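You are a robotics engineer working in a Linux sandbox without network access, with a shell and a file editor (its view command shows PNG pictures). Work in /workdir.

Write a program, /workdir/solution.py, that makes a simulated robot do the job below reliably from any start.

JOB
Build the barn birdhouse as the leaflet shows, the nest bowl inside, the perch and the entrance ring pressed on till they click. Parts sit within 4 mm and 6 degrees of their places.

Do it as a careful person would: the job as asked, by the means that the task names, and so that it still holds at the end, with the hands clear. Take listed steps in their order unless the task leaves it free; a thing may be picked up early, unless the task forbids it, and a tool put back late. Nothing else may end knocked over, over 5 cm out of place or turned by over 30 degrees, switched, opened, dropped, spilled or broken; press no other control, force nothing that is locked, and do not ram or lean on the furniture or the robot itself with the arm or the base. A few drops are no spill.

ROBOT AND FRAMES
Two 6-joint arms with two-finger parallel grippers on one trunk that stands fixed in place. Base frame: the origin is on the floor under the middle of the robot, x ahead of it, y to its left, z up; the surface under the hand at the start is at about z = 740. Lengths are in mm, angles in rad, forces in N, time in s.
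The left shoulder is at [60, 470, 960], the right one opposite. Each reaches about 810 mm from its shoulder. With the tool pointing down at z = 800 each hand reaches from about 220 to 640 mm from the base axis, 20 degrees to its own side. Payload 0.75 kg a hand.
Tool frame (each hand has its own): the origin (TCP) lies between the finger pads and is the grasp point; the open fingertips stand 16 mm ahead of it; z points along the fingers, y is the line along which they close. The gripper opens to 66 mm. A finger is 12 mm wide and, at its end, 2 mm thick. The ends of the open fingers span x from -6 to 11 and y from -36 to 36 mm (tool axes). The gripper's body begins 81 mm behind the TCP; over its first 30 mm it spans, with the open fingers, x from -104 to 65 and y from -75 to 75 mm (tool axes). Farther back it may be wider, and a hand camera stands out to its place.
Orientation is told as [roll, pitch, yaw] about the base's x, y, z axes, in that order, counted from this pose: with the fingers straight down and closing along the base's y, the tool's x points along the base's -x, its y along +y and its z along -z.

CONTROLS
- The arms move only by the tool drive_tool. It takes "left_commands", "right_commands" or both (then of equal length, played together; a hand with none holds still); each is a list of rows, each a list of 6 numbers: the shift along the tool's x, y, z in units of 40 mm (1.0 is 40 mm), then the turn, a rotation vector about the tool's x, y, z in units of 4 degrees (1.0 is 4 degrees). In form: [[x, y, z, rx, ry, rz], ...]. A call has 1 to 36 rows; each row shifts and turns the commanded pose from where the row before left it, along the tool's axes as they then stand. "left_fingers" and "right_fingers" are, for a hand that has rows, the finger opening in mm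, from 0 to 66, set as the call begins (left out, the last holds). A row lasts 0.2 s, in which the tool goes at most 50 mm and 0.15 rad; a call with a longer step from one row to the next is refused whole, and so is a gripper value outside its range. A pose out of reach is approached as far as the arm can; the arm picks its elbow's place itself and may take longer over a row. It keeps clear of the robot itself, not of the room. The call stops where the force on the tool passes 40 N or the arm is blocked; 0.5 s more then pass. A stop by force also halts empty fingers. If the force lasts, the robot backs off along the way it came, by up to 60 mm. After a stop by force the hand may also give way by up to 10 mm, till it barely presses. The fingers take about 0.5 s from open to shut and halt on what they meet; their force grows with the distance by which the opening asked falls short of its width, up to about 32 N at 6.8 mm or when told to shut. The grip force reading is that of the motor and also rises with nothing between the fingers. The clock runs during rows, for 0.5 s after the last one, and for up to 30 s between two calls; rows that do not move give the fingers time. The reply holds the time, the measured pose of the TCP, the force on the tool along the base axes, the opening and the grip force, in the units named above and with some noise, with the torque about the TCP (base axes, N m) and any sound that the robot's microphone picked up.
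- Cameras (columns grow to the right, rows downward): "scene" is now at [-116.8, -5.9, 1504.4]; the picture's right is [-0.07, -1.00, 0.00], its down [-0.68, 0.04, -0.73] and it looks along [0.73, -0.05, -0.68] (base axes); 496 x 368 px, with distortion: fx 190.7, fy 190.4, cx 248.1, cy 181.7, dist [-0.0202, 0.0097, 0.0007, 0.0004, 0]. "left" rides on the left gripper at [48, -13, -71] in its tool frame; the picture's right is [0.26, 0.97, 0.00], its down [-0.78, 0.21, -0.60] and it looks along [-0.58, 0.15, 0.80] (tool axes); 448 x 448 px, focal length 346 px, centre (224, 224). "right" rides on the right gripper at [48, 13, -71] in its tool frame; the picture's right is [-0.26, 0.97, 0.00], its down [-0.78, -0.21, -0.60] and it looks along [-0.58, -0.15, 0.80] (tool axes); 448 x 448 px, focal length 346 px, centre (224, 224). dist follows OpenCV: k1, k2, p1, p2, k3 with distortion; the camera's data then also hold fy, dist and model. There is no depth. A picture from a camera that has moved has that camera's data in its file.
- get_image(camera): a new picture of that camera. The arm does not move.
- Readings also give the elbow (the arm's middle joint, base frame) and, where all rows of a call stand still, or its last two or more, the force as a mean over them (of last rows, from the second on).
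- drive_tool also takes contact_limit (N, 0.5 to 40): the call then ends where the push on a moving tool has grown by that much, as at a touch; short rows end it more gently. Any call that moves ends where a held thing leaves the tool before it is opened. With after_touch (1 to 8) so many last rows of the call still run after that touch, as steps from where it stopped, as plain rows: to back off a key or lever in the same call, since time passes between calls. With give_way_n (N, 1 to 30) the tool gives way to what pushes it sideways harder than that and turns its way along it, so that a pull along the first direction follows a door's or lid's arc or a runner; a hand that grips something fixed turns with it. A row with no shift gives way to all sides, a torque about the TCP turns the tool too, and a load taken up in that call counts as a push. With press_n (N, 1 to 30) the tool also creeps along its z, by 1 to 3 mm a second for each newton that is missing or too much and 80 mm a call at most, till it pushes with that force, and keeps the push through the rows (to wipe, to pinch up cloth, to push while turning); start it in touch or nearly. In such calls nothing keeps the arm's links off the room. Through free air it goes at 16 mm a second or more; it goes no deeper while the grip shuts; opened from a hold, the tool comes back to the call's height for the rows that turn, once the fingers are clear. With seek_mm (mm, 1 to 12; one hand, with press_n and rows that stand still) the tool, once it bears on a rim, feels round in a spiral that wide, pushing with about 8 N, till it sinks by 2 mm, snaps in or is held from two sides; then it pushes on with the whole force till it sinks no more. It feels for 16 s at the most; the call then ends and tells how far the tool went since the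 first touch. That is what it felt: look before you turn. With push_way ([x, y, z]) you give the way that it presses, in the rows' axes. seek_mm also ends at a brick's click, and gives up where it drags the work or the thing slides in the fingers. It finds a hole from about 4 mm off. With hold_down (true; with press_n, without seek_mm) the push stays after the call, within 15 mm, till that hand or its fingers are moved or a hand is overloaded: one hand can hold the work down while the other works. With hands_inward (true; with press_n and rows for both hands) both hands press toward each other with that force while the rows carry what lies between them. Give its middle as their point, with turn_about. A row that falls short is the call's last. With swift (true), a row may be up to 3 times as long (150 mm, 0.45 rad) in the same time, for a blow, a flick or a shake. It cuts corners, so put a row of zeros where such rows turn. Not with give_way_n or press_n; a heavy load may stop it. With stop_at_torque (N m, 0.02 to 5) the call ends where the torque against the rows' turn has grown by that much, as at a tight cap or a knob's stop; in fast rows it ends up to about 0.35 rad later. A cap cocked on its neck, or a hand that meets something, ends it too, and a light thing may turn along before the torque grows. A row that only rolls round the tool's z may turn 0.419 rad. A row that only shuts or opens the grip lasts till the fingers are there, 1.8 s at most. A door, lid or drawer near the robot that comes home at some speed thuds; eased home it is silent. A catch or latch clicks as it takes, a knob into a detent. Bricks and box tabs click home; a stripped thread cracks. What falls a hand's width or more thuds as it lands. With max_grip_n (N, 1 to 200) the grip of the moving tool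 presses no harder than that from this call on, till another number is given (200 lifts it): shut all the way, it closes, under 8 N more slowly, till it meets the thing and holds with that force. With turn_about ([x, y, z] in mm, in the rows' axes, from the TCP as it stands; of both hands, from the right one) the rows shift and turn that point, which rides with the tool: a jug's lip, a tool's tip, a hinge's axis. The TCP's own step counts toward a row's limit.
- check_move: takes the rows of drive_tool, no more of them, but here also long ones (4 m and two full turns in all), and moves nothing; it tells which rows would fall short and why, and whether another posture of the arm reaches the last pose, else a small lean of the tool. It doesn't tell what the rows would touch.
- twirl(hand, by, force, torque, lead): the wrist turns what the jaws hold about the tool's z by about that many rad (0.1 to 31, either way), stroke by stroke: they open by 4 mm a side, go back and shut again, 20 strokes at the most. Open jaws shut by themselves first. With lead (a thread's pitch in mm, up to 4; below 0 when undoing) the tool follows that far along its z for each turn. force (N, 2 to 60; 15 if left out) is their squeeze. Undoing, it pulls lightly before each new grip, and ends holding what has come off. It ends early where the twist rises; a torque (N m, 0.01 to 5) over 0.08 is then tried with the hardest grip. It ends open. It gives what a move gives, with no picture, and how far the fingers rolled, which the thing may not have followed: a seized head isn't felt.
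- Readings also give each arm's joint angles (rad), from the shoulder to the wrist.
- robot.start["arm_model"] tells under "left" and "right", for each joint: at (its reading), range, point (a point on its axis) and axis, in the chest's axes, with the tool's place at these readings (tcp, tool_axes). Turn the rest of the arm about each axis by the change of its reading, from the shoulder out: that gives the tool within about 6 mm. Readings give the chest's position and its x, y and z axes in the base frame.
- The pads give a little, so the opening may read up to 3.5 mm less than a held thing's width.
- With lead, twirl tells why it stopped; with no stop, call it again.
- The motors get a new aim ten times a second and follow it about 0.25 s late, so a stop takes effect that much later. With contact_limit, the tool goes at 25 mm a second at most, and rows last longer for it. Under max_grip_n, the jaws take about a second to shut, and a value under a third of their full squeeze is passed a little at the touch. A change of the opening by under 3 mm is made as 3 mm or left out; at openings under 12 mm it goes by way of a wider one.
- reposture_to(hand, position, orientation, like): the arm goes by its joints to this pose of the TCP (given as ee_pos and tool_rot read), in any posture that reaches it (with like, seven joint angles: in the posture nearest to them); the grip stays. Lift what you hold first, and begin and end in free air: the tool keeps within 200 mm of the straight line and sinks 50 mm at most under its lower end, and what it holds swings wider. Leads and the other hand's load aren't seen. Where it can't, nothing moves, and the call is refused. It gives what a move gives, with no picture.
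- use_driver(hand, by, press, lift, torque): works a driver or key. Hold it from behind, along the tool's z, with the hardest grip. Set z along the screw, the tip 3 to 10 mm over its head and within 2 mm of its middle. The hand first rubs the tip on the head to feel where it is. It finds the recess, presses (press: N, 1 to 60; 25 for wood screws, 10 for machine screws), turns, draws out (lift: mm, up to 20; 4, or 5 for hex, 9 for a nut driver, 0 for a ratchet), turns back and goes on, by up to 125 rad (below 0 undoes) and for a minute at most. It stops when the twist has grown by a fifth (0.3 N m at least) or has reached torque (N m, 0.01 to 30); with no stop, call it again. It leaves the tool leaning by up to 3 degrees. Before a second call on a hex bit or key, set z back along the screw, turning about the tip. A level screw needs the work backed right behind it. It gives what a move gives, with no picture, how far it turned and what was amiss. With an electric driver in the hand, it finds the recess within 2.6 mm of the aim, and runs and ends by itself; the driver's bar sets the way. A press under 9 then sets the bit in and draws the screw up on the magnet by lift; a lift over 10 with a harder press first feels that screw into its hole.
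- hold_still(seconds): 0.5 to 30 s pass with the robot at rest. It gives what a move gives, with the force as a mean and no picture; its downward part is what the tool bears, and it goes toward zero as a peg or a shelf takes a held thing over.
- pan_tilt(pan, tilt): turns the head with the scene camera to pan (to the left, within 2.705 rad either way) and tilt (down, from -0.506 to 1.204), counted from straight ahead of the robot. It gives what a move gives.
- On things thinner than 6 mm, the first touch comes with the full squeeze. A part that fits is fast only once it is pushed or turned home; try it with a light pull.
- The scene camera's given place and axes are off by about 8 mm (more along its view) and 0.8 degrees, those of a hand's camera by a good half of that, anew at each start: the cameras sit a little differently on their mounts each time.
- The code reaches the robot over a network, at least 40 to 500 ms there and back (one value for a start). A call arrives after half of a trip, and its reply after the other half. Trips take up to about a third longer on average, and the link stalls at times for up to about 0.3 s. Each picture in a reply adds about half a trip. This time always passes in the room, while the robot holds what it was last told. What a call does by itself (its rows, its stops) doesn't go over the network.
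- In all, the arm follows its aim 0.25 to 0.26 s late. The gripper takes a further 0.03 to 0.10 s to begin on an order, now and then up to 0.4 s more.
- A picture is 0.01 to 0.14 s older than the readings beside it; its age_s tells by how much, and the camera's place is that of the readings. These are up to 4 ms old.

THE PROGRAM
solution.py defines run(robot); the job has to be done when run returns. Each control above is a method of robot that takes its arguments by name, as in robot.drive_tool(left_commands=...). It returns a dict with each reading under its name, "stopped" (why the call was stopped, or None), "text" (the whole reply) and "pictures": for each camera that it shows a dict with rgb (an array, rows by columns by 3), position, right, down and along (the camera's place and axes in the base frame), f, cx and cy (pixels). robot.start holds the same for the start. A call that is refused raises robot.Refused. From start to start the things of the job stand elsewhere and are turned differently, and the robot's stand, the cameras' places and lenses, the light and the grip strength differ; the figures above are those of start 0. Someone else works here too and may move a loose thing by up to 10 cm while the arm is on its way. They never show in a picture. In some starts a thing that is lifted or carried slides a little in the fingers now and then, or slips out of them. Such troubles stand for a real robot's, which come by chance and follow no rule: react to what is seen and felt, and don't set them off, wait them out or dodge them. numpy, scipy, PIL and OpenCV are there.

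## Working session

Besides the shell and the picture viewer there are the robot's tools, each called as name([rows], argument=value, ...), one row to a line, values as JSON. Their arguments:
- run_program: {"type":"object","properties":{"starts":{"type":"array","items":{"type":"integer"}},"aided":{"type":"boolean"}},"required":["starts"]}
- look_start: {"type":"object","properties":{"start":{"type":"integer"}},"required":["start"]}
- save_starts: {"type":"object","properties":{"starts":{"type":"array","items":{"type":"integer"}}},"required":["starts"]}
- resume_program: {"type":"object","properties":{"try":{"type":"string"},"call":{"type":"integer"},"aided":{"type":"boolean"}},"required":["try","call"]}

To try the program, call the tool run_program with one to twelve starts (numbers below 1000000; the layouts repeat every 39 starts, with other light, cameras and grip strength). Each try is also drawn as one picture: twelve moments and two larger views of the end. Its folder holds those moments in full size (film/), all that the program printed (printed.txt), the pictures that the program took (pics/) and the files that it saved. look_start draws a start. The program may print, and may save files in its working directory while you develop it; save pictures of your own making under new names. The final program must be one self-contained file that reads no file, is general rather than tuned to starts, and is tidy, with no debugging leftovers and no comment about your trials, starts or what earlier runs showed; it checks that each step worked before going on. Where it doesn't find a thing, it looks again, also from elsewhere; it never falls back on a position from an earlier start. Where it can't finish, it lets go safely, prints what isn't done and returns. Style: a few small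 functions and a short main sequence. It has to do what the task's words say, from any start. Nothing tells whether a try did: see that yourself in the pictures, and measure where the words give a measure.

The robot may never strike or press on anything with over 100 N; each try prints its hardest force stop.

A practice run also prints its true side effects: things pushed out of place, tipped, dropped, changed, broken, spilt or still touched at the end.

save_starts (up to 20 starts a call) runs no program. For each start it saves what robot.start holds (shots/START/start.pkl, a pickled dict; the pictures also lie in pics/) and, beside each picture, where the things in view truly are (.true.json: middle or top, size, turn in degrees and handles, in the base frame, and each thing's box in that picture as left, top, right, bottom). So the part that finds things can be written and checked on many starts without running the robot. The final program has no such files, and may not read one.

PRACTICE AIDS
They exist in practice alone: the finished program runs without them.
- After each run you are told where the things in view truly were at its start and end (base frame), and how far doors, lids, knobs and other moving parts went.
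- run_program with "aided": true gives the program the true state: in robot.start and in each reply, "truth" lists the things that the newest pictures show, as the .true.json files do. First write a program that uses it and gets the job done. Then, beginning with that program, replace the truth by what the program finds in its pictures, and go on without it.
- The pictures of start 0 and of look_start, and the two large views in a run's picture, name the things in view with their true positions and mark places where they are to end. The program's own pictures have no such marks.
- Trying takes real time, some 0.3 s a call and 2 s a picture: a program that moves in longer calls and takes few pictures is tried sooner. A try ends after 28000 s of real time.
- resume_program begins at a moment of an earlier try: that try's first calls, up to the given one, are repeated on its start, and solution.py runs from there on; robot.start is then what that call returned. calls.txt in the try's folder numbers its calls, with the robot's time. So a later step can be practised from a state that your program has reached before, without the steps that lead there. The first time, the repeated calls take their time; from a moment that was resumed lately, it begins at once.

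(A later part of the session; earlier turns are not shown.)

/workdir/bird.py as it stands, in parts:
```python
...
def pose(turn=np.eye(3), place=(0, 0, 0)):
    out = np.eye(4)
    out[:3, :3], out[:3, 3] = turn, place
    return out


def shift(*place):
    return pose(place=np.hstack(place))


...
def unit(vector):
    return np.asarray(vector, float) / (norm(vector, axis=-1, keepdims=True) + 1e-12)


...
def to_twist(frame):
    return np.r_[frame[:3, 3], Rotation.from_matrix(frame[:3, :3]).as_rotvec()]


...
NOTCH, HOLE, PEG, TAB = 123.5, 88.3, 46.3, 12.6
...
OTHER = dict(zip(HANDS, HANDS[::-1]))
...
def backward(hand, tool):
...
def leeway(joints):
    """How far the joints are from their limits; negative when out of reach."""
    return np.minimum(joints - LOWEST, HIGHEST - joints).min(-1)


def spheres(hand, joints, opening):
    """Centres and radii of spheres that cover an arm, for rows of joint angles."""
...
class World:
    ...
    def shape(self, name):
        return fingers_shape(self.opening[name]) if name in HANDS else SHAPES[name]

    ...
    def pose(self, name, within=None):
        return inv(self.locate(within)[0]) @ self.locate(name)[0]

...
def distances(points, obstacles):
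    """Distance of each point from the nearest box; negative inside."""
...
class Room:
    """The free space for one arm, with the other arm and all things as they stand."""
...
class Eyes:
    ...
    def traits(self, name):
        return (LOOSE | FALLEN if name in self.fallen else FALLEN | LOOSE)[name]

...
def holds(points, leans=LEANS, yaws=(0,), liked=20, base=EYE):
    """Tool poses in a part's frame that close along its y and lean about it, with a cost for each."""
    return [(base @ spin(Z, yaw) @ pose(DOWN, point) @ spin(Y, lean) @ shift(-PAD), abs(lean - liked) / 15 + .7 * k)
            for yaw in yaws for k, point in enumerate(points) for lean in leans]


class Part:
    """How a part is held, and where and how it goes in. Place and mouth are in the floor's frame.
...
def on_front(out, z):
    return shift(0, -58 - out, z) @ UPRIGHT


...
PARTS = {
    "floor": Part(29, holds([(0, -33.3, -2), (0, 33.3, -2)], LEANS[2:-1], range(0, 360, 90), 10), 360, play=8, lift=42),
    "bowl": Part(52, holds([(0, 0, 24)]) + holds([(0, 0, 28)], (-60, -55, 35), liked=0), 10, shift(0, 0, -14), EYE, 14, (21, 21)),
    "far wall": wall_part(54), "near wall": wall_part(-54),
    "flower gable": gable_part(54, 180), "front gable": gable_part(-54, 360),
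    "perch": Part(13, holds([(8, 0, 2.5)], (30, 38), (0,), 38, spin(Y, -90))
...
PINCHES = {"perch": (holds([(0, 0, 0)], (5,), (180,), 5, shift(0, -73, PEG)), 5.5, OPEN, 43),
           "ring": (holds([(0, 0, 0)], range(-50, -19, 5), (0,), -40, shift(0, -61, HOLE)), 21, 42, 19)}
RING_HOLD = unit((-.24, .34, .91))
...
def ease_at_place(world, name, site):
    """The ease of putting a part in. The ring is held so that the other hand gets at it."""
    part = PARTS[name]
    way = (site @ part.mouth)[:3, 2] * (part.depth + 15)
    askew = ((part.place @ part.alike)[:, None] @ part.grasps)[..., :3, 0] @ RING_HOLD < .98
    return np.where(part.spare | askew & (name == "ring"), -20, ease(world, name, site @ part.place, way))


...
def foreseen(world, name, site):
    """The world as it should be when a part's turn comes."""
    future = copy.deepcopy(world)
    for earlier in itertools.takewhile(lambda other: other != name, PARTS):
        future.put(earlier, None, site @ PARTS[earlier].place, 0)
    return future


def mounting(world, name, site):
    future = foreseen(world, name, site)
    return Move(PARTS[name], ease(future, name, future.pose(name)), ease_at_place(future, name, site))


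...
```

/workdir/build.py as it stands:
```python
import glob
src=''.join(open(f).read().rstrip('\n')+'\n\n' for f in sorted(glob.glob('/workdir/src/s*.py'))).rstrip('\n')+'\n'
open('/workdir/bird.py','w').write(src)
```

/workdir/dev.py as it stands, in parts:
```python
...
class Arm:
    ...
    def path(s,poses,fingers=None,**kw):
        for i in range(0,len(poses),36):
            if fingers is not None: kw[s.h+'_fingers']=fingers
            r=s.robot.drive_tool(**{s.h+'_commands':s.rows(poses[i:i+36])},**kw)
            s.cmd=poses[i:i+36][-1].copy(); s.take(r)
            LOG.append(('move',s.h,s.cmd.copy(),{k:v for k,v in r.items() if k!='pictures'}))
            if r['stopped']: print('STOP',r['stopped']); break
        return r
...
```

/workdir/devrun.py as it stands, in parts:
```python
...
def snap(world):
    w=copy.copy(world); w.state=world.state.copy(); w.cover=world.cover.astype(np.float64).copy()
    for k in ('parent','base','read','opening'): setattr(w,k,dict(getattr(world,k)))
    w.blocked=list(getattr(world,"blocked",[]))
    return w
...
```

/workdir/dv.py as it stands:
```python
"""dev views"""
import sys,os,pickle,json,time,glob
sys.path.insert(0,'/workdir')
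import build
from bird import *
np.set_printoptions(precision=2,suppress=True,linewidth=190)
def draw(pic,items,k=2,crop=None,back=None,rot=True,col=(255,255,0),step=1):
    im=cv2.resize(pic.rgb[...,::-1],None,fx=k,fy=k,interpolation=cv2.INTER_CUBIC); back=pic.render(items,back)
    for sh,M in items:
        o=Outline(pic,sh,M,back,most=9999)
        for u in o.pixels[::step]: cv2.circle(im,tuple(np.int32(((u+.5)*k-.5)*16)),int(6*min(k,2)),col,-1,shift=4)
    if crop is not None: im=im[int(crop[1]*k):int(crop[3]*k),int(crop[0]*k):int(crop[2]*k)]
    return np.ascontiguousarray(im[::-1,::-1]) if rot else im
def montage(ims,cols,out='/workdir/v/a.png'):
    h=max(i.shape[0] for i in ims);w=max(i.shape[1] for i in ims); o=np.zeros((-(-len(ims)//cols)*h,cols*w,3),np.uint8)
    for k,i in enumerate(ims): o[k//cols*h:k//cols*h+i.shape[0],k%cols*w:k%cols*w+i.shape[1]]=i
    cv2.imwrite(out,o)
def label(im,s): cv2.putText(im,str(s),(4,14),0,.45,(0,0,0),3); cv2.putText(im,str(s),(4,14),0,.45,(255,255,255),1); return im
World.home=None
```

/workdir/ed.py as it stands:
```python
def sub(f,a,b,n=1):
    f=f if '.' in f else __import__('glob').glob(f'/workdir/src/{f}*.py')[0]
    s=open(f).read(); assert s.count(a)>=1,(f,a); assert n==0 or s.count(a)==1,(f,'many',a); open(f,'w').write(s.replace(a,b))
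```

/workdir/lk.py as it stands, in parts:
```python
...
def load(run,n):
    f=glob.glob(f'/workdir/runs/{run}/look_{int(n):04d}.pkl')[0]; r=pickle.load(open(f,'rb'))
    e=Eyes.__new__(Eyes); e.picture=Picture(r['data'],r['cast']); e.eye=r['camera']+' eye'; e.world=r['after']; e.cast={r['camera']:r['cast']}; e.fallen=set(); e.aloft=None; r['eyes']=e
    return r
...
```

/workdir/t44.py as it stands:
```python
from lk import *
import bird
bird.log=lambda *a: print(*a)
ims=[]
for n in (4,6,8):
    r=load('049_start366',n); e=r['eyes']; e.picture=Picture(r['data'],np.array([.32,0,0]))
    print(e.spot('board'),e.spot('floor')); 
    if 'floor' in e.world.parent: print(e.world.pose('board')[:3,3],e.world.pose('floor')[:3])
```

```bash
cd /workdir && cat src/s8_plan.py
```

```text
# ---------------------------------------------------------------- grasps, places and plans

BACK_OFF, RACK_OPENING, MEETING = 45, 46, (340, 0, 1100)
LEANS = (-55, -45, -35, -20, 0, 10, 20, 30, 38, 45)


def holds(points, leans=LEANS, yaws=(0,), liked=20, base=EYE):
    """Tool poses in a part's frame that close along its y and lean about it, with a cost for each."""
    return [(base @ spin(Z, yaw) @ pose(DOWN, point) @ spin(Y, lean) @ shift(-PAD), abs(lean - liked) / 15 + .7 * k)
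            for yaw in yaws for k, point in enumerate(points) for lean in leans]


class Part:
    """How a part is held, and where and how it goes in. Place and mouth are in the floor's frame.

    Spare grasps serve only to move the part about on the board."""

    def __init__(self, width, grasps, alike, place=EYE, mouth=EYE, depth=0, half=(0, 0), play=24, lift=32, spare=()):
        self.width, self.opening, self.lift = width, min(width + play, OPEN), lift
        self.grasps, self.costs = map(np.array, zip(*grasps, *spare))
        self.spare = np.arange(len(self.grasps)) >= len(grasps)
        self.alike = np.array([spin(Z, yaw) for yaw in range(0, 360, alike)])
        self.place, self.mouth, self.depth, self.half = place, mouth, depth, np.array(half)


def wall_part(x):
    grasps = holds([(5, 0, 86), (25, 0, 86)], range(10, 71, 10), liked=40)
    return Part(8, grasps, 180, shift(x, 0, 0) @ spin(Z, 90), shift(x, 0, 0), TAB, (4, 28))


def gable_part(y, alike):
    grasps = holds([(29, 0, 104), (42, 0, 96)], range(10, 81, 10), range(0, alike, 180), 45)
    return Part(8, grasps, alike, shift(0, y, 0), shift(0, y, 0), TAB, (36, 4), play=30)


def on_slope(side, along, out):
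    x, z = EAVE + along * UPHILL + out * OUTWARD
    return shift(side * x, 0, z) @ spin(Y, side * SLOPE)


def panel_part(side):
    grasps = holds([(69, 0, 14), (69, 0, 0)], range(30, 91, 10), liked=55)
    place = on_slope(side, 20.65, 4) @ spin(Y, -side * 90) @ spin(Z, 90)
    return Part(8, grasps, 180, place, on_slope(side, 24.85, 11), 11, (8, 58))


def lying_plate(width, narrows, play, leans=(-45, -32, -18, 0, 18, 32, 45), top=4.5):
    """How a plate that lies on either face is held: across a narrow place, along the x of that place's frame."""
    bases = [narrow @ spin(X, face) @ CROSSWISE for narrow in narrows for face in (90, -90)]
    return Part(width, [hold for base in bases for hold in holds([(0, 0, top)], leans, (0, 180), 0, base)], 360, play=play, lift=45)


def leaning_plate(name):
    """How a plate that stands or leans is held: by its faces, at a corner or halfway up a side."""
    (_, _, low), (x, _, high) = SHAPES[name].boxes[0] + [[10], [-10]]
    return Part(8, [(grasp, cost + z / 30) for z, out in ((low, 135), (low / 2 + high / 2, 90), (high, 45)) for side in (1, -1)
                    for grasp, cost in holds([(side * x, 0, z)], side * np.arange(out - 60, out + 61, 20), (0, 180), side * out)],
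                360, lift=45)


def on_front(out, z):
    return shift(0, -58 - out, z) @ UPRIGHT


def on_ridge(z, yaw=0):
    return shift(0, 0, NOTCH + z) @ spin(Z, yaw)


CROSSWISE = spin(Z, 90)
PARTS = {
    "floor": Part(29, holds([(0, -33.3, -2), (0, 33.3, -2)], LEANS[2:-1], range(0, 360, 90), 10), 360, play=8, lift=42),
    "bowl": Part(52, holds([(0, 0, 24)]) + holds([(0, 0, 28)], (-60, -55, 35), liked=0), 10, shift(0, 0, -14), EYE, 14, (21, 21)),
    "far wall": wall_part(54), "near wall": wall_part(-54),
    "flower gable": gable_part(54, 180), "front gable": gable_part(-54, 360),
    "perch": Part(13, holds([(8, 0, 2.5)], (30, 38), (0,), 38, spin(Y, -90))
                  + holds([(-8, 0, 2.5)], (-55, -48), (180,), 0, spin(Y, -90)), 15,
                  on_front(18, PEG), on_front(8.8, PEG), 8.8, (3, 3),
                  play=16, spare=holds([(x, 0, 2.5) for x in (0, 10, -10)], LEANS[2:], (0, 180), 10, spin(Y, -90))),
    "ring": Part(48, holds([(0, 0, 2.5)], liked=0), 15, on_front(6, HOLE), on_front(6, HOLE), 6, (17, 17)),
    "beam": Part(13, holds([(x, 0, 15) for x in (0, 25, -25, 50, -50)], base=CROSSWISE), 180,
                 on_ridge(0), on_ridge(11), 11, (7, 58), spare=holds([(2.5, 0, 33)], (35, 45, 55), liked=0)),
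    "first panel": panel_part(1), "second panel": panel_part(-1),
    "cupola": Part(28, holds([(0, 0, 17)]), 90, on_ridge(24), on_ridge(35), 11, (5, 5)),
    "hat": Part(26, holds([(0, 0, 18.5)], yaws=(0, 90)), 180, on_ridge(52), on_ridge(59), 7, (5, 5)),
    "vane": Part(49, [hold for side in (1, -1) for hold in holds([(0, side, 31)], range(-55, 46, 5), (90 * side,))], 360,
                 on_ridge(75.5, 180), on_ridge(75.5), 12.7, (6, 3)),
}
# How parts that have toppled are held, to be passed on to the other hand.
TOPPLED = {
    **dict.fromkeys(("far wall", "near wall"), lying_plate(56, [shift(0, 0, -9.5)], 10)),
    **dict.fromkeys(("flower gable", "front gable"), lying_plate(16, [on_slope(side, 24.85, 9) for side in (1, -1)], 16)),
    **dict.fromkeys(("first panel", "second panel"), lying_plate(17, [shift(x, 0, 4.2) for x in (67.5, -67.5)], 6, (-18, 0, 18))),
    "vane": lying_plate(12, [shift(0, 0, -8.5)], 18, top=5),
    "beam": lying_plate(28, [shift(0, y, 10) @ spin((1, 1, 1), -120) for y in (20, -20, 40, -40)], 14, top=7),
    "bowl": Part(43, holds([(0, 0, 5)], range(75, 286, 15), liked=180), 15),
    "cupola": Part(28, holds([(0, 0, 5)], range(75, 286, 15), liked=180), 90),
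    "hat": Part(38, holds([(0, 0, 2)], range(75, 286, 15), liked=180), 90),
}
LEANT = {name: leaning_plate(name) for name in RACKED if name != "vane"}
GABLES = ["flower gable", "front gable"]
ROOF = ["beam", "first panel", "second panel", "cupola", "hat", "vane"]
HOSTS = {"perch": GABLES[1:], "ring": GABLES[1:], "beam": GABLES, "first panel": GABLES, "second panel": GABLES,
         "cupola": ["beam"], "hat": ["cupola"], "vane": ["hat"]}
# For the parts that click: how the fingers lie for the squeeze, how far they stay back from its middle,
# their opening, and their width at the click.
PINCHES = {"perch": (holds([(0, 0, 0)], (5,), (180,), 5, shift(0, -73, PEG)), 5.5, OPEN, 43),
           "ring": (holds([(0, 0, 0)], range(-50, -19, 5), (0,), -40, shift(0, -61, HOLE)), 21, 42, 19)}
RING_HOLD = unit((-.24, .34, .91))


def pinching(world, name, hand):
    """The tool's pose on the floor for squeezing a part home against the front gable."""
    (grasps, short, opening, _), options = PINCHES[name], []
    room = Room(world, hand, [name] + GABLES[1:] * (name == "perch"))
    for grasp, cost in grasps:
        grasp = grasp @ shift(0, 0, -short)
        tool = world.pose("floor") @ grasp
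        joints = backward(hand, [tool @ shift(0, 0, -back) for back in range(0, 61, 10)])
        value = min(leeway(joints).min() * 60, room.clearance(joints, opening).min() * 2, 3)
        options += [(value - cost - 2 * world.tried(tool), len(options), grasp)] * int(value > -4)
    if not options:
        raise Trouble(f"there is no room to press the {name} on")
    log('pinching', max(options)[:2])
    return max(options)[2]


def ease(world, name, frame, way=Z * 30, rough=False, part=None, rivals=PARK):
    """How much room (mm) there is to hold a part at a pose, by hand, like pose and grasp; negative if none."""
    part, values = part or PARTS[name], []
    tools = (frame @ part.alike)[:, None] @ part.grasps
    for hand in HANDS:
        joints = backward(hand, np.stack([tools, tools @ shift(0, 0, -BACK_OFF), shift(way) @ tools], 2))
        value = np.minimum(leeway(joints).min(2) * 80, 12)
        within = value > -2
        if not rough and within.any():
            room = Room(world, hand, [name], rivals[OTHER[hand]])
            clear = room.clearance(joints[within].reshape(-1, 6), part.opening, nimble=3)
            value[within] = np.minimum(value[within], clear.reshape(-1, 3).min(1))
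        value = np.where(world.tried(tools), np.minimum(value, -1), value)
        awkward = (joints[:, :, 0, [3, 5]] ** 2).sum(-1) / 30 + np.maximum(1.1 - joints[..., 2].min(2), 0)
        if name == "floor":
            value = np.minimum(value, np.maximum(75 - 60 * joints[:, :, 0, 1], 4))
        values.append(value / (1 + awkward))
    return np.array(values)


def ease_at_place(world, name, site):
    """The ease of putting a part in. The ring is held so that the other hand gets at it."""
    part = PARTS[name]
    way = (site @ part.mouth)[:3, 2] * (part.depth + 15)
    askew = ((part.place @ part.alike)[:, None] @ part.grasps)[..., :3, 0] @ RING_HOLD < .98
    return np.where(part.spare | askew & (name == "ring"), -20, ease(world, name, site @ part.place, way))


class Move:
    """The easiest hand and grasp for carrying a part, from the ease at both ends."""

    def __init__(self, part, picking, placing):
        self.part, value = part, np.minimum(picking.max(1), placing.max(1))
        side, grasp = np.unravel_index((value - part.costs + 20 * (value > 1) + 10 * (value > 2.5)).argmax(), value.shape)
        like = part.alike[picking[side, :, grasp].argmax()]
        self.ease, self.hand, self.grasp = value[side, grasp], HANDS[side], like @ part.grasps[grasp]
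        self.turn = part.alike[placing[side, :, grasp].argmax()] @ inv(like)


def foreseen(world, name, site):
    """The world as it should be when a part's turn comes."""
    future = copy.deepcopy(world)
    for earlier in itertools.takewhile(lambda other: other != name, PARTS):
        future.put(earlier, None, site @ PARTS[earlier].place, 0)
    return future


def mounting(world, name, site):
    future = foreseen(world, name, site)
    return Move(PARTS[name], ease(future, name, future.pose(name)), ease_at_place(future, name, site))


def raising(world, name):
    pickings = {kind[name]: ease(world, name, world.pose(name), part=kind[name]) for kind in (LEANT, TOPPLED) if name in kind}
    return max([Move(part, picking, picking) for part, picking in pickings.items()], key=lambda move: min(move.ease, 5))


def passing(world, name, site):
    """The posture in which the holding hand offers a part, and the other hand's move that takes it to its place."""
    giver, options = world.parent[name], []
    held, placing = world.pose(name, giver), ease_at_place(foreseen(world, name, site), name, site)
    placing[HANDS.index(giver)] = -20
    tools = shift(MEETING) @ VIEWS @ shift(-carry(held, SHAPES[name].boxes[0].mean(0)))
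    rows = backward(giver, np.stack([tools, tools @ shift(0, 0, -BACK_OFF)], 1))
    rows = rows[(leeway(rows).min(1) > .1) & (Room(world, giver, [name]).clearance(rows[:, 0], OPEN) > 25), 0]
    for joints in sorted(rows, key=lambda joints: norm((joints - world.joints(giver)) * LEVERS)):
        picking = ease(world, name, forward(giver, joints) @ held, Z * 0, rivals=PARK | {giver: joints})
        move = Move(PARTS[name], picking - 4, placing)
        options.append((move.ease, -len(options), joints, move))
        if move.ease > 5.5:
            break
    if not options or max(options)[0] < -3:
        raise Trouble(f"the {name} can't be passed on")
    log('passing', len(options), max(options)[:3])
    return max(options)[2:]


def crowded(world, name, rest, stands, margin):
    """Whether anything is within the margin round a part that rests on the board at each of these stands."""
    flat = carry(rest, HULLS[name])
    spans = zip(flat.min(0)[:2] - margin + 8, flat.max(0)[:2] + margin - 8)
    grid = level(list(itertools.product(*[np.linspace(a, b, 2 + int((b - a) / 16)) for a, b in spans])), 9)
    points = grid @ stands[:, :3, :3].transpose(0, 2, 1) + stands[:, None, :3, 3]
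    return distances(points, world.obstacles([name], ground=False)).min(1) < 8


def resting_places(world, name, rest, site, margin):
    """Free poses on the board for a loose part."""
    spots = np.array([shift(x, y, 0) for x in range(-140, 141, 20) for y in range(-375, 376, 25)])
    yaws = np.array([spin(Z, yaw) for yaw in range(0, 1 if name in ("bowl", "ring") else 360, 30)])
    stands = (spots[:, None] @ yaws).reshape(-1, 4, 4)
    corners = np.array(list(itertools.product(*carry(rest, SHAPES[name].boxes[0]).T)))
    corners = corners @ stands[:, :3, :3].transpose(0, 2, 1) + stands[:, None, :3, 3]
    stands = world.pose("board") @ stands[(np.abs(corners[..., :2]) < [190 if name == "floor" else 162, 392]).all((1, 2))]
    if name == "floor":
        return stands[~crowded(world, name, rest, stands, 10)] @ rest
    stands = stands[~crowded(world, name, rest, stands, margin)]
    return stands[~crowded(foreseen(world, name, site), name, rest, stands, margin)] @ rest


def relays(world, name, part, rest, site, goal, margin):
    """Moves to resting places, each with the lesser of its own ease and that of going on to the goal."""
    source, future = world.pose(name), foreseen(world, name, site)
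    picking, near, ranked = ease(world, name, source, part=part), site if name == "floor" else source, []
    places = resting_places(world, name, rest, site, margin)
    for frame in sorted(places, key=lambda frame: np.dot(gap(frame, near), (1, .5)))[:900]:
        there = {held: ease(world, name, frame, rough=True, part=held).max(1) for held in {part, PARTS[name]}}
        first, second = np.minimum(picking.max(1), there[part]).max(), np.minimum(there[PARTS[name]], goal.max(1)).max()
        if first > 1:
            ranked.append((-min(first, second, 8), len(ranked), frame))
    for _, rank, frame in sorted(ranked)[:60]:
        move = Move(part, picking, ease(world, name, frame, part=part))
        if move.ease > 1:
            value = min(move.ease, Move(PARTS[name], ease(future, name, frame), goal).ease)
            yield value, -rank, move, frame @ move.turn
            if value > 6:
                return


def relay(world, name, site):
    """A move to a resting place from which a part gets on more easily. Gives the move and the pose, or None."""
    goal = ease_at_place(foreseen(world, name, site), name, site)
    for margin in (40, 16):
        options = list(relays(world, name, PARTS[name], LOOSE[name][2][0], site, goal, margin))
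        if options and max(options)[0] > 2.5 or name == "floor":
            break
    if not options and name == "beam":
        by_peg = np.where(PARTS[name].spare, 12, -20) + 0 * goal
        options = list(relays(world, name, TOPPLED[name], shift(0, 0, 7) @ spin(Y, 90), site, by_peg, 16))
    return max(options)[2:] if options else None


def skid(world, hand, load):
    """Joint rows that slide the gripped floor over the board till the shoulder has the strength to lift it."""
    tool, room, options = world.pose(hand), Room(world, hand, ["floor"]), []
    for angle, steps in itertools.product(range(0, 360, 15), range(1, 18)):
        rows = backward(hand, [shift(spin(Z, angle)[:3, 0] * 10 * k + Z * 8) @ tool for k in range(steps)])
        options.append((max(rows[-1, 1] - 1.06, 0) * 200 + steps, len(options), rows))
    least = min(room.clearance(options[0][2], 29, load)[0] - .5, 6)
    return next(rows for *_, rows in sorted(options) if room.clearance(rows, 29, load).min() > least)


def handle(world, racks, way):
    """The hand and the tool's pose on the board for sliding it along a way by one of these racks, or None."""
    options = []
    for rack, hand in itertools.product(racks, HANDS):
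        base, end = shift(RACKED[rack][:2, 3], 0) @ CROSSWISE, RACKS[rack][1] / 2 - 12
        grasps, costs = map(np.array, zip(*holds([(0, 0, 10), (end, 0, 10)], LEANS[4:], (0, 180), 20, base)))
        tools, room = world.pose("board") @ grasps, Room(world, hand, rival=PARK[OTHER[hand]])
        joints = backward(hand, np.stack([tools, shift(way + unit(way) * 18) @ tools, tools @ shift(0, 0, -BACK_OFF)], 1))
        for grasp, cost, rows in zip(grasps, costs, joints):
            clear = room.clearance(rows[::2], RACK_OPENING).min()
            options.append((min(leeway(rows).min() * 40, clear * 4, 14) - cost, len(options), hand, grasp))
    log('handle', max(options)[:3])
    return max(options)[2:] if max(options)[0] > 0 else None


VIEWS = np.array([spin(Z, azimuth) @ spin(Y, 90 + elevation) @ spin(Z, roll) for azimuth in range(0, 360, 15)
                  for elevation in (12, 25, 38, 50, 62, 75) for roll in range(0, 360, 30)])


def sliding(world, name):
    """A free way along which to slide a toppled part to where it can be taken, or None."""
    frame, things, options = world.pose(name), world.obstacles([name]), [(0, 0, None)]
    hull = carry(frame, HULLS[name]) + Z * 4
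    least, brink = min(distances(hull, things).min() - 1, 2), min(hull[:, 0].mean(), world.home[0, 3] - 130)
    for angle in range(0, 360, 20):
        for way in np.outer(range(12, 121, 12), spin(Z, angle)[:3, 0]):
            if distances(hull + way, things).min() < least or (hull + way)[:, 0].mean() < brink:
                break
            value = ease(world, name, shift(way) @ frame, part=TOPPLED[name]).max()
            options.append((min(value, 7) - norm(way) / 50, len(options), way))
    log('sliding', max(options))
    return max(options)[2]


def touching(world, hand, name, point, inward, frame=EYE, way=0):
    """The tool's pose with the tips of its shut fingers on a point of a part, free to go along a way; in the given frame."""
    turns = VIEWS[VIEWS[:, :3, 2] @ inward > .65]
    tips = np.vstack([finger_section(0, side, 16) for side in (-1, 1)])
    foremost = tips[(inward @ turns[:, :3, :3] @ tips.T).argmax(1)]
    tools = shift(point) @ turns @ np.array([shift(-tip) for tip in foremost])
    steps = [inward * 0, inward * -14, inward * -40, inward * -14 + way]
    joints = backward(hand, frame @ np.stack([shift(step) @ tools for step in steps], 1))
    clear = Room(world, hand).clearance(joints[:, 1::2].reshape(-1, 6), 0, nimble=3).reshape(-1, 2).min(1)
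    value = np.minimum(np.minimum(leeway(joints).min(1) * 80, clear - 14), 12)
    if value.max() < 0:
        raise Trouble(f"there is no room to touch the {name}")
    log('touching', value.max())
    return tools[(value + tools[:, :3, 2] @ inward * 8 - np.abs(joints[:, 0, [3, 5]]).sum(1)).argmax()]


def vantages(world, hand, point, distance, wish, unlike=(), ignore=()):
    """Postures with a free view of a point, best first: along the wished direction, and unlike earlier ones."""
    reaches = [shift(point) @ VIEWS @ shift(0, 0, -distance * scale) for scale in (1, 1.3)]
    cameras = np.vstack(reaches) @ spin(X, -11)
    joints = backward(hand, cameras @ inv(world.pose(hand + " eye", hand)))
    cost = norm(unit(point - cameras[:, :3, 3]) - unit(wish), axis=1) * norm(wish) * 1500
    cost += norm((joints - world.joints(hand)) * LEVERS, axis=1) * .4 + np.repeat([0, 250], len(VIEWS))
    if len(unlike):
        cost -= norm((joints[:, None] - unlike) * [1.5, 1.5, 1.5, 1, 1.5, .6], axis=2).min(1) * 500
    room, sight = Room(world, hand), Room(world, hand, ignore)
    for k in sorted(np.flatnonzero(leeway(joints) > .06), key=cost.__getitem__):
        ray = point + np.outer(np.linspace(25, distance * .8, 20), unit(cameras[k, :3, 3] - point))
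        if sight.free(ray).min() > 4 and room.clearance(joints[k], OPEN)[0] > 28:
            yield joints[k]
```

```bash
cd /workdir && python - <<'E'
from ed import sub
sub('s7','''(.62 if self.traits(name)[0] == "white" else .38 if name == "board" else .5)''','''(.34 if self.eye == "scene eye" else .62 if self.traits(name)[0] == "white" else .5)''')
E
python build.py; python t44.py; for r in 046_start361 049_start373 049_start374; do echo == $r; grep -n -B6 -A3 'no room to press' runs/$r/log.txt | cut -c1-170 | grep -v "^--" | head -34; done; grep -h pinching runs/04[469]*/log.txt | awk '{print $4,$5}' | sed 's/[(),]//g; s/np.float64//' | awk '{printf "%.1f/%s ", $1,$2}'
```

```text
spot score board 0.51
spot score floor 0.39
True True
[509.67 -50.22 745.97] [[ -0.06   1.    -0.   539.16]
 [ -1.    -0.06  -0.   -75.73]
 [ -0.     0.     1.   772.14]]
spot score board 0.44
spot score floor 0.39
True True
[505.94 -53.6  745.96] [[ -0.06   1.    -0.   539.44]
 [ -1.    -0.06   0.   -76.36]
 [  0.     0.     1.   772.11]]
spot score board 0.52
spot score floor 0.41
True True
[509.81 -50.93 745.96] [[ -0.06   1.    -0.01 541.21]
 [ -1.    -0.06  -0.   -77.87]
 [ -0.     0.01   1.   772.14]]
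== 046_start361
709-[375 844s]     r far wall: NO q0.36 f0.52 n16 s3.6 d0.7/1.4
710-[375 844s]     r near wall: NO q0.23 f0.57 n15 s0.6 d0.1/0.1
711-[375 844s]     r flower gable: NO q0.00 f0.00 n0 s0.0 d0.0/0.0
712-[375 844s]     r perch: ok q0.55 f0.71 n51 s0.5 d0.1/0.2
713-[375 844s]     r ring: ok q0.82 f0.76 n192 s1.8 d0.3/0.2
714-[375 844s] sight [-0.1   0.22 -4.28  2.08  0.36 -1.01] 3.7
715:[376 849s] TROUBLE there is no room to press the ring on
716-[379 852s]     l floor: ok q0.53 f0.64 n193 s0.5 d0.1/0.1
717-[379 852s]     l front gable: ok q0.42 f0.45 n330 s3.5 d0.6/3.2
718-[379 852s]     l far wall: NO q0.22 f0.59 n275 s3.7 d0.2/1.9
== 049_start373
597-[373 825s] sight [-0.24  1.19 -4.32  1.77  1.67 -0.41] 3.5
598-[373 825s] pinching (np.float64(-4.597291790160016), 0)
599-[375 831s]     l floor: NO q0.00 f0.00 n0 s0.0 d0.0/0.0
600-[375 831s]     l front gable: ok q0.51 f0.54 n294 s0.7 d0.7/0.0
601-[377 835s]       settle 1 [-0.54  8.46 12.32  1.67  0.73  0.25] -10.7
602-[378 837s]       settle 1 [-0.61  8.15 11.57  2.57  0.51  0.04] -23.5
603:[382 846s] TROUBLE there is no room to press the ring on
604-[385 851s]     l floor: ok q0.54 f0.41 n144 s0.6 d0.9/0.1
605-[385 851s]     l front gable: ok q0.55 f0.54 n262 s2.2 d0.7/1.7
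606-[385 851s]     l far wall: ok q0.44 f0.53 n236 s3.7 d1.2/1.1
650-[396 867s]     r far wall: NO q0.00 f0.00 n0 s0.0 d0.0/0.0
651-[396 867s]     r near wall: NO q0.00 f0.00 n0 s0.0 d0.0/0.0
652-[396 867s]     r flower gable: NO q0.00 f0.00 n0 s0.0 d0.0/0.0
653-[396 867s]     r perch: ok q0.50 f0.69 n37 s0.8 d0.2/0.2
654-[396 867s]     r ring: ok q0.86 f0.74 n192 s0.9 d0.1/0.2
655-[396 867s] sight [-0.07  0.82 -4.31 -0.98 -0.58  0.73] 3.9
656:[397 871s] TROUBLE there is no room to press the ring on
657-[400 884s]     r ring: ok q0.80 f0.70 n218 s0.3 d0.1/0.4
658-[402 888s]       settle 1 [-1.44 -0.71  0.6   0.96  0.2   0.16] -7.6
659-[403 890s] set down [ 0.38  3.11  0.08  0.43 -0.04  0.15]
== 049_start374
656-[423 1009s]     r far wall: ok q0.43 f0.69 n30 s0.3 d0.1/0.1
657-[423 1009s]     r near wall: NO q0.16 f0.49 n48 s1.8 d0.5/0.4
658-[423 1009s]     r flower gable: NO q0.00 f0.00 n0 s0.0 d0.0/0.0
659-[423 1009s]     r perch: ok q0.55 f0.68 n36 s2.6 d0.9/0.4
660-[423 1009s]     r ring: ok q0.78 f0.70 n190 s2.5 d0.5/0.3
661-[423 1009s] sight [-0.43  0.44 -3.96 -2.15 -0.04 -0.64] 3.4
662:[424 1013s] TROUBLE there is no room to press the ring on
663-[427 1015s]     l floor: ok q0.51 f0.63 n195 s0.9 d0.3/0.1
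664-[427 1015s]     l front gable: ok q0.45 f0.50 n336 s2.7 d0.6/2.5
665-[427 1015s]     l far wall: ok q0.41 f0.48 n285 s1.5 d0.5/0.8
3.0/0 2.9/1 3.0/0 3.0/2 3.0/0 2.7/3 3.0/0 2.7/3 3.0/0 2.7/2 3.0/0 2.7/3 3.0/0 2.7/2 3.0/0 2.7/2 3.0/0 -3.5/0 3.0/0 2.7/3 3.0/0 2.1/2 3.0/0 1.0/0 3.0/1 3.0/0 1.0/0 2.7/3 3.0/0 3.0/2 3.0/0 2.7/2 3.0/0 3.0/2 3.0/0 2.7/2 3.0/0 3.0/2 3.0/0 3.0/2 3.0/0 3.0/2 3.0/0 -4.1/0 3.0/0 -3.6/0 3.0/0 3.0/2 3.0/0 2.7/2 3.0/0 3.0/2 3.0/0 2.7/3 1.7/6 1.0/2 0.7/3 0.3/3 0.7/2 0.7/2 0.3/2 -0.2/2 3.0/0 2.7/2 3.0/0 3.0/0 2.3/3 3.0/0 1.0/0 3.0/2 3.0/0 -4.6/0 1.5/3 0.4/1 3.0/0 3.0/2 
```

```bash
cd /workdir && for d in runs/0{36,37,39,41,44,46,49}_*; do v=$(grep -h pinching $d/log.txt | sed -n 2p | awk '{print $4,$5}' | sed 's/[(),]//g; s/np.float64//' | awk '{printf "%.1f/%s", $1,$2}'); echo -n "$(basename $d | sed s/_start/:/) $v $(grep -c 'no room to press' $d/log.txt) | "; done; echo; cat src/s5_world.py | sed -n '/^class Room/,$p'; grep -n "def spheres" -A32 src/s*.py | cut -d- -f3- | head -60
```

```text
036:195 3.0/2 0 | 036:196 2.7/2 0 | 036:197 2.7/3 0 | 036:198 2.7/3 0 | 036:200 -3.1/0 0 | 036:201 -3.1/1 0 | 036:205 0.9/3 0 | 036:207 2.7/3 0 | 036:211 2.7/3 0 | 036:213 3.0/2 0 | 036:215 1.9/2 0 | 036:220 2.7/3 0 | 037:203 2.5/2 0 | 037:204 2.2/2 0 | 037:209 2.1/2 0 | 037:216 2.6/2 0 | 037:217 3.0/2 0 | 037:223 2.7/2 0 | 037:224 3.0/1 0 | 037:225 3.0/2 0 | 037:227 2.8/1 0 | 037:228 3.0/2 0 | 037:231  0 | 037:233 3.0/2 0 | 039:234 2.0/1 0 | 039:235 2.7/3 0 | 039:237 2.3/3 0 | 039:239 3.0/2 0 | 039:240 2.7/3 0 | 039:242 1.5/3 0 | 039:244 2.7/3 0 | 039:246 3.0/2 0 | 039:248 -3.3/1 0 | 039:252  0 | 039:255 3.0/2 0 | 039:258 2.7/3 0 | 041:248 2.7/2 0 | 041:260 -2.7/0 0 | 041:261 3.0/2 0 | 041:262 3.0/2 0 | 041:263 3.0/2 0 | 041:264 1.3/2 0 | 041:265 2.8/2 0 |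 041:266 3.0/2 0 | 041:277 0.9/2 0 | 041:287 2.7/3 0 | 041:291 2.2/2 0 | 041:294 2.7/2 0 | 044:267 2.9/1 0 | 044:268 3.0/2 0 | 044:269 2.7/3 0 | 044:270  0 | 044:271 2.7/3 0 | 044:272 2.7/2 2 | 044:273 2.7/3 0 | 044:274 2.7/2 0 | 044:275 2.7/2 0 | 044:316 -3.5/0 0 | 044:330 2.7/3 0 | 044:355 2.1/2 0 | 046:139 1.0/0 0 | 046:190 1.0/0 0 | 046:252  0 | 046:270 3.0/2 0 | 046:316 2.7/2 0 | 046:356 3.0/2 0 | 046:357 2.7/2 0 | 046:358 3.0/2 0 | 046:359 3.0/2 0 | 046:360 3.0/2 0 | 046:361 -4.1/0 1 | 046:362 -3.6/0 0 | 049:363 3.0/2 0 | 049:364 2.7/2 0 | 049:365 3.0/2 0 | 049:366  0 | 049:367 2.7/3 0 | 049:368 2.7/2 0 | 049:369  0 | 049:370 2.3/3 0 | 049:371  0 | 049:372 1.0/0 0 | 049:373 -4.6/0 2 | 049:374 3.0/2 1 | 
class Room:
    """The free space for one arm, with the other arm and all things as they stand."""

    def __init__(self, world, hand, ignore=(), rival=None):
        self.hand, other = hand, OTHER[hand]
        self.obstacles = world.obstacles(ignore)
        centres, radii = spheres(other, np.array([world.joints(other) if rival is None else rival]), world.opening[other])
        self.rival = centres[0], np.maximum(radii, 5)

    def free(self, points):
        centres, radii = self.rival
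        apart = cdist(points.reshape(-1, 3), centres)
        apart -= radii
        return np.minimum(distances(points, self.obstacles), apart.min(1).reshape(points.shape[:-1]))

    def clearance(self, joints, opening, load=None, nimble=1):
        """Least clearance of the arm and of the points that it carries, for each row of joint angles.

        That of the fingers, which need less, counts nimble times."""
        joints = np.atleast_2d(joints)
        centres, radii = spheres(self.hand, joints, opening)
        if load is not None:
            tools = forward(self.hand, joints)
            centres = np.concatenate([centres, load @ tools[:, :3, :3].transpose(0, 2, 1) + tools[:, None, :3, 3]], 1)
            radii = np.r_[radii, np.zeros(len(load))]
        return ((self.free(centres) - radii) * np.where(radii > 0, 1, nimble)).min(1)
src/s4_kinematics.py:65:def spheres(hand, joints, opening):
    """Centres and radii of spheres that cover an arm, for rows of joint angles."""
    cuts = np.array([finger_section(opening, side, z) for z in (16, 8, 0, -10, -22, -36, -52, -70) for side in (-1, 1)])
    fingers = np.vstack([*cuts, *(cuts[6:, ::2] + cuts[6:, 1::2]) / 2])
    links, elbow, wrist = chain(hand, joints)
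    local = np.vstack([fingers, BODY[:, :3]]) + [0, 0, HAND]
    arm = [wrist + (elbow - wrist) * share for share in (.17, .35, .55, .77, 1)]
    centres = np.concatenate([wrist[:, None] + local @ links[5].transpose(0, 2, 1), np.stack(arm, 1)], 1)
    return centres, np.r_[np.where(fingers[:, 2] > 12, -2.5, 0), BODY[:, 3], 36, 38, 38, 38, 45]
```

```bash
cd /workdir && cat > t45.py <<'E'
from lk import *
import bird,re
np.set_printoptions(precision=2,suppress=True,linewidth=200)
for run in sys.argv[1:]:
    L=open(f'runs/{run}/log.txt').read().splitlines()
    k=[l for l in L if 'pinching' in l or 'no room to press' in l][1]; n=int(k[1:].split()[0])
    while not os.path.exists(f'runs/{run}/look_{n:04d}.pkl'): n-=1
    r=load(run,n); w=r['after']; holder=w.parent['ring']; hand=OTHER[holder]
    T=w.pose(holder,'floor'); print(run,n,holder,'tool x',T[:3,0],'z',T[:3,2],'dot',T[:3,0]@RING_HOLD,'floor',w.pose('floor')[:2,3].round(), np.degrees(to_twist(w.pose('floor'))[5]).round(1))
    grasps,short,opening,_=PINCHES['ring']; room=Room(w,hand,['ring']); out=[]
    for grasp,cost in grasps:
        tool=w.pose('floor')@grasp@shift(0,0,-short); joints=backward(hand,[tool@shift(0,0,-b) for b in range(0,61,10)])
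        c,rad=spheres(hand,joints,opening); a=(distances(c,room.obstacles)-rad); b=(cdist(c.reshape(-1,3),room.rival[0])-room.rival[1]).reshape(*c.shape[:2],-1)-rad[:,None]
        out.append(f"{leeway(joints).min()*60:.0f},{a.min():.1f},{b.min():.1f}@{np.unravel_index(b.argmin(),b.shape)[1]}/{np.unravel_index(b.argmin(),b.shape)[2]}")
    print('   ',' | '.join(out))
E
python t45.py 036_start200 036_start201 039_start248 041_start248 041_start260 044_start316 046_start316 046_start361 046_start362 049_start373 049_start374 044_start272 046_start139 049_start363 049_start364; grep -n "^BODY" -A6 src/s4_kinematics.py
```

```text
036_start200 442 right tool x [-0.23  0.4   0.88] z [ 0.11  0.91 -0.39] dot 0.9975529072591776 floor [404.   6.] 0.2
    18,8.4,-2.6@17/25 | 18,8.3,-2.9@51/102 | 16,8.3,-1.6@51/102 | 11,8.4,-3.0@84/102 | 6,8.3,-3.7@77/102 | -3,8.3,-3.7@90/102 | -21,8.3,-3.9@90/102
036_start201 363 right tool x [-0.24  0.4   0.88] z [ 0.06  0.92 -0.4 ] dot 0.9978143595051311 floor [348.  16.] -2.3
    25,6.2,-1.4@10/33 | 26,6.0,-2.5@18/33 | 26,6.1,-3.6@51/102 | 26,6.1,-1.4@51/102 | 24,6.1,-3.9@77/102 | 18,6.0,-5.5@77/102 | 12,6.0,-5.3@51/103
039_start248 386 right tool x [-0.22  0.41  0.89] z [ 0.09  0.91 -0.4 ] dot 0.9972433213513501 floor [399.   9.] 0.1
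    19,5.1,-1.5@10/33 | 20,5.0,-3.8@51/102 | 18,5.0,-3.7@51/102 | 14,5.1,-1.5@77/102 | 9,5.0,-5.1@77/102 | 1,4.9,-5.6@77/102 | -11,5.0,-3.9@51/103
041_start248 392 right tool x [-0.23  0.36  0.9 ] z [ 0.06  0.93 -0.35] dot 0.9997786269434618 floor [400.   9.] 0.1
    20,9.3,-2.5@17/25 | 20,9.9,0.1@17/25 | 18,10.0,1.3@18/33 | 14,9.9,2.3@84/102 | 9,9.9,1.7@84/102 | 1,9.9,1.4@77/102 | -11,9.9,0.8@90/102
041_start260 379 right tool x [-0.23  0.39  0.89] z [ 0.08  0.92 -0.38] dot 0.9985321719426521 floor [347.  13.] -0.8
    24,4.3,-2.1@10/33 | 25,4.2,-3.4@51/102 | 25,4.3,-3.5@51/102 | 25,4.3,-1.2@77/102 | 21,4.2,-4.9@77/102 | 16,4.2,-5.5@77/102 | 10,4.1,-4.1@51/103
044_start316 405 right tool x [-0.23  0.4   0.89] z [ 0.1   0.92 -0.39] dot 0.9979301316397068 floor [404.   6.] 6.6
    10,6.2,-1.4@51/102 | 8,6.1,-4.8@51/102 | 4,6.1,-4.6@51/102 | -2,6.1,-2.5@84/102 | -11,6.1,-5.6@77/102 | -28,6.0,-6.1@77/102 | -28,11.6,-3.5@90/102
046_start316 408 right tool x [-0.24  0.36  0.9 ] z [ 0.09  0.93 -0.35] dot 0.9996797874657408 floor [404.   5.] 6.3
    10,9.1,-1.6@17/25 | 7,9.1,-0.3@18/33 | 3,9.1,1.4@18/33 | -3,9.1,1.1@84/102 | -13,9.1,-0.8@77/102 | -28,9.2,-0.1@77/102 | -28,13.7,1.6@90/102
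046_start361 375 right tool x [-0.21  0.41  0.89] z [ 0.1   0.91 -0.4 ] dot 0.9965430460759278 floor [406.  12.] -0.2
    20,1.8,-3.0@51/102 | 20,1.6,-7.6@51/102 | 18,1.6,-8.4@51/102 | 14,1.8,-4.7@51/102 | 9,1.7,-8.9@77/102 | 1,1.5,-10.6@77/102 | -12,1.6,-8.5@51/103
046_start362 400 right tool x [-0.24  0.39  0.89] z [ 0.1   0.92 -0.38] dot 0.9983876283599362 floor [388.  13.] 2.2
    20,6.0,-1.4@17/25 | 20,5.9,-4.0@51/102 | 19,5.9,-3.1@51/102 | 16,6.0,-2.8@84/102 | 10,5.9,-4.9@77/102 | 3,5.9,-4.5@77/102 | -6,5.9,-3.9@90/102
049_start373 373 right tool x [-0.23  0.4   0.89] z [ 0.09  0.92 -0.39] dot 0.9977419275494638 floor [392.  14.] 1.7
    20,5.9,-2.0@10/33 | 20,5.8,-5.5@51/102 | 19,5.8,-5.5@51/102 | 16,5.9,-2.6@77/102 | 10,5.8,-6.7@77/102 | 3,5.7,-7.4@77/102 | -7,5.7,-5.8@51/103
049_start374 423 right tool x [-0.25  0.41  0.88] z [ 0.1   0.91 -0.4 ] dot 0.9969875909472783 floor [404.  12.] 0.5
    19,3.9,-4.6@51/102 | 20,3.7,-6.9@51/102 | 18,3.9,-5.0@51/102 | 14,3.9,-5.0@77/102 | 8,3.7,-7.9@77/102 | 0,3.7,-7.2@51/103 | -13,3.7,-4.8@51/103
044_start272 471 right tool x [-0.23  0.41  0.88] z [ 0.11  0.91 -0.39] dot 0.9972963923911186 floor [385.  14.] 1.7
    20,4.1,-3.3@51/102 | 21,4.0,-7.2@51/102 | 20,3.9,-7.0@51/102 | 17,4.1,-3.5@77/102 | 11,4.0,-7.9@77/102 | 4,3.9,-8.4@77/102 | -5,4.0,-6.7@51/103
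15:BODY = np.array([(x, y, -88, 22) for x in (-12, 10) for y in (-62, -37, -12, 12, 37, 62)] + [
16-    (x, y, z, 22) for x, z in ((-103, -112), (-78, -121), (-48, -121)) for y in (-14, 14)] + [
17-    (52, -14, -78, 19), (52, 14, -78, 19), (30, 0, -90, 20), (-6, 0, -118, 36), (0, 0, -160, 37), (0, 0, -200, 38)], float)
18-
19-
20-def swivel(axis, angles):
21-    cross = np.cross(np.eye(3), axis)Traceback (most recent call last):
  File "/workdir/t45.py", line 8, in <module>
    r=load(run,n); w=r['after']; holder=w.parent['ring']; hand=OTHER[holder]
                                                               ~~~~~^^^^^^^^
KeyError: 'board'
```

```bash
cd /workdir && cat > t46.py <<'E'
from lk import *
import bird,re
np.set_printoptions(precision=1,suppress=True,linewidth=200)
for d in sorted(glob.glob('runs/04[146]_*'))+sorted(glob.glob('runs/03[679]_*')):
    run=d[5:]
    L=open(f'runs/{run}/log.txt').read().splitlines()
    k=[l for l in L if 'plan ring' in l]
    if not k: continue
    n=int(k[-1][1:].split()[0])
    while not os.path.exists(f'runs/{run}/look_{n:04d}.pkl'): n-=1
    w=load(run,n)['after']; o=[]
    if not hasattr(w,'blocked'): w.blocked=[]
    for lean,hold in ((-20,(-.24,.34,.91)),(-17,(-.245,.29,.925)),(-15,(-.25,.26,.933))):
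        bird.PARTS['ring']=Part(48, holds([(0, 0, 2.5)], (-55,-45,-35,lean,0,10,20,30,38,45),liked=0), 15, on_front(6, HOLE), on_front(6, HOLE), 6, (17, 17)); bird.RING_HOLD=unit(hold)
        try: o.append((ease_at_place(foreseen(w,'ring',w.pose('floor')),'ring',w.pose('floor')).max(),mounting(w,'ring',w.pose('floor')).ease))
        except Exception as e: o.append((0,0))
    print(run[-3:],np.array(o).ravel(),end=' | ')
E
python t46.py
```

```text
248 [ 9.7  6.9 10.1  7.5 10.3  7.9] | 260 [ 9.5  8.2  9.9  8.8 10.1  9.2] | 261 [ 9.7  9.7 10.1 10.1 10.3 10.3] | 262 [ 9.5  9.5  9.9  9.9 10.2 10.2] | 263 [ 9.7  9.3 10.1 10.  10.4 10.4] | 264 [ 9.5  8.   9.9  8.5 10.2  8.9] | 265 [ 9.7  9.7 10.1 10.1 10.3 10.3] | 266 [ 9.8  9.6 10.2 10.2 10.5 10.5] | 277 [ 9.9  9.6 10.2 10.2 10.5 10.5] | 287 [ 9.7  9.3 10.   9.9 10.3 10.3] | 291 [ 9.5  9.5  9.9  9.9 10.2 10.2] | 294 [ 9.7  9.7 10.1 10.1 10.4 10.4] | 267 [ 9.6  9.6  9.9  9.9 10.1 10.1] | 268 [ 9.5  8.3  9.9  9.9 10.2 10.2] | 269 [ 9.7  9.6 10.1 10.1 10.4 10.4] | 271 [ 9.5  9.5  9.9  9.9 10.2 10.2] | 272 [ 9.7  9.7 10.1 10.1 10.3 10.3] | 273 [9.5 9.5 9.2 9.2 8.1 8.1] | 274 [ 9.6  9.   9.9  9.6 10.2 10. ] | 275 [ 9.7  9.7 10.  10.  10.3 10.3] | 316 [ 9.9  9.4 10.2 10.1 10.5 10.5] | 330 [ 9.5  9.5  9.9  9.9 10.2 10.2] | 355 [ 9.9  8.9 10.2  9.5 10.5  9.9] | 139 [ 9.7  9.7 10.1 10.1 10.4 10.4] | 190 [ 9.6  8.8  9.9  9.9 10.2 10.2] | 270 [ 9.7  9.7 10.1 10.1 10.4 10.4] | 316 [ 9.9  9.9 10.2 10.2 10.5 10.5] | 356 [ 9.7  9.7 10.1 10.1 10.4 10.4] | 357 [ 9.5  9.5  9.9  9.9 10.1 10.1] | 358 [ 9.7  9.7 10.  10.  10.3 10.3] | 359 [ 9.7  9.7 10.  10.  10.3 10.3] | 360 [ 9.7  9.  10.1  9.6 10.3 10. ] | 361 [ 9.7  9.7 10.  10.  10.3 10.3] | 362 [ 9.7  9.7 10.1 10.1 10.4 10.4] | 195 [ 9.5  9.5  9.9  9.9 10.2 10.2] | 196 [ 9.6  9.6  9.9  9.9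 10.2 10.2] | 197 [ 9.7  9.7 10.  10.  10.3 10.3] | 198 [ 9.7  9.7 10.  10.  10.3 10.3] | 200 [ 9.7  6.6 10.1  6.  10.4  6. ] | 201 [ 9.4  9.4  9.8  9.8 10.1 10.1] | 205 [ 9.7  9.7 10.  10.  10.3 10.3] | 207 [ 9.7  9.7 10.  10.  10.3 10.3] | 211 [9.5 9.5 9.8 9.8 8.7 8.7] | 213 [ 9.5  9.5  9.9  9.9 10.2 10.2] | 215 [ 9.6  7.1 10.   7.9 10.3  8.3] | 220 [ 9.7  9.7 10.  10.  10.3 10.3] | 203 [ 9.7  9.7 10.1 10.1 10.3 10.3] | 204 [ 9.7  9.6 10.1 10.1 10.3 10.3] | 209 [ 9.7  8.1 10.1  8.8 10.3  9.2] | 216 [ 9.7  9.7 10.1 10.1 10.4 10.4] | 217 [ 9.7  9.7 10.1 10.1 10.4 10.4] | 223 [ 9.5  9.5  9.9  9.9 10.2 10.2] | 224 [ 9.7  9.2 10.1  9.8 10.4 10.3] | 225 [ 9.5  9.5  9.9  9.9 10.2 10.2] | 227 [ 9.9  9.8 10.2 10.2 10.5 10.5] | 228 [9.6 9.6 9.9 9.9 9.1 9.1] | 233 [ 9.7  9.7 10.  10.  10.3 10.3] | 234 [ 9.5  9.5  9.9  9.9 10.2 10.2] | 235 [ 9.5  9.4  9.9  9.9 10.2 10.2] | 237 [ 9.7  9.7 10.1 10.1 10.3 10.3] | 239 [ 9.7  7.4 10.1  7.  10.3  7.5] | 240 [9.5 9.5 9.3 9.3 8.1 8.1] | 242 [ 9.7  9.7 10.  10.  10.3 10.3] | 244 [ 9.7  9.7 10.  10.  10.3 10.3] | 246 [ 9.7  9.7 10.1 10.1 10.3 10.3] | 248 [ 9.7  7.5 10.1  8.1 10.3  8.5] | 255 [ 9.7  9.7 10.1 10.1 10.4 10.4] | 258 [ 9.6  9.6  9.9  9.9 10.2 10.2] | 
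```

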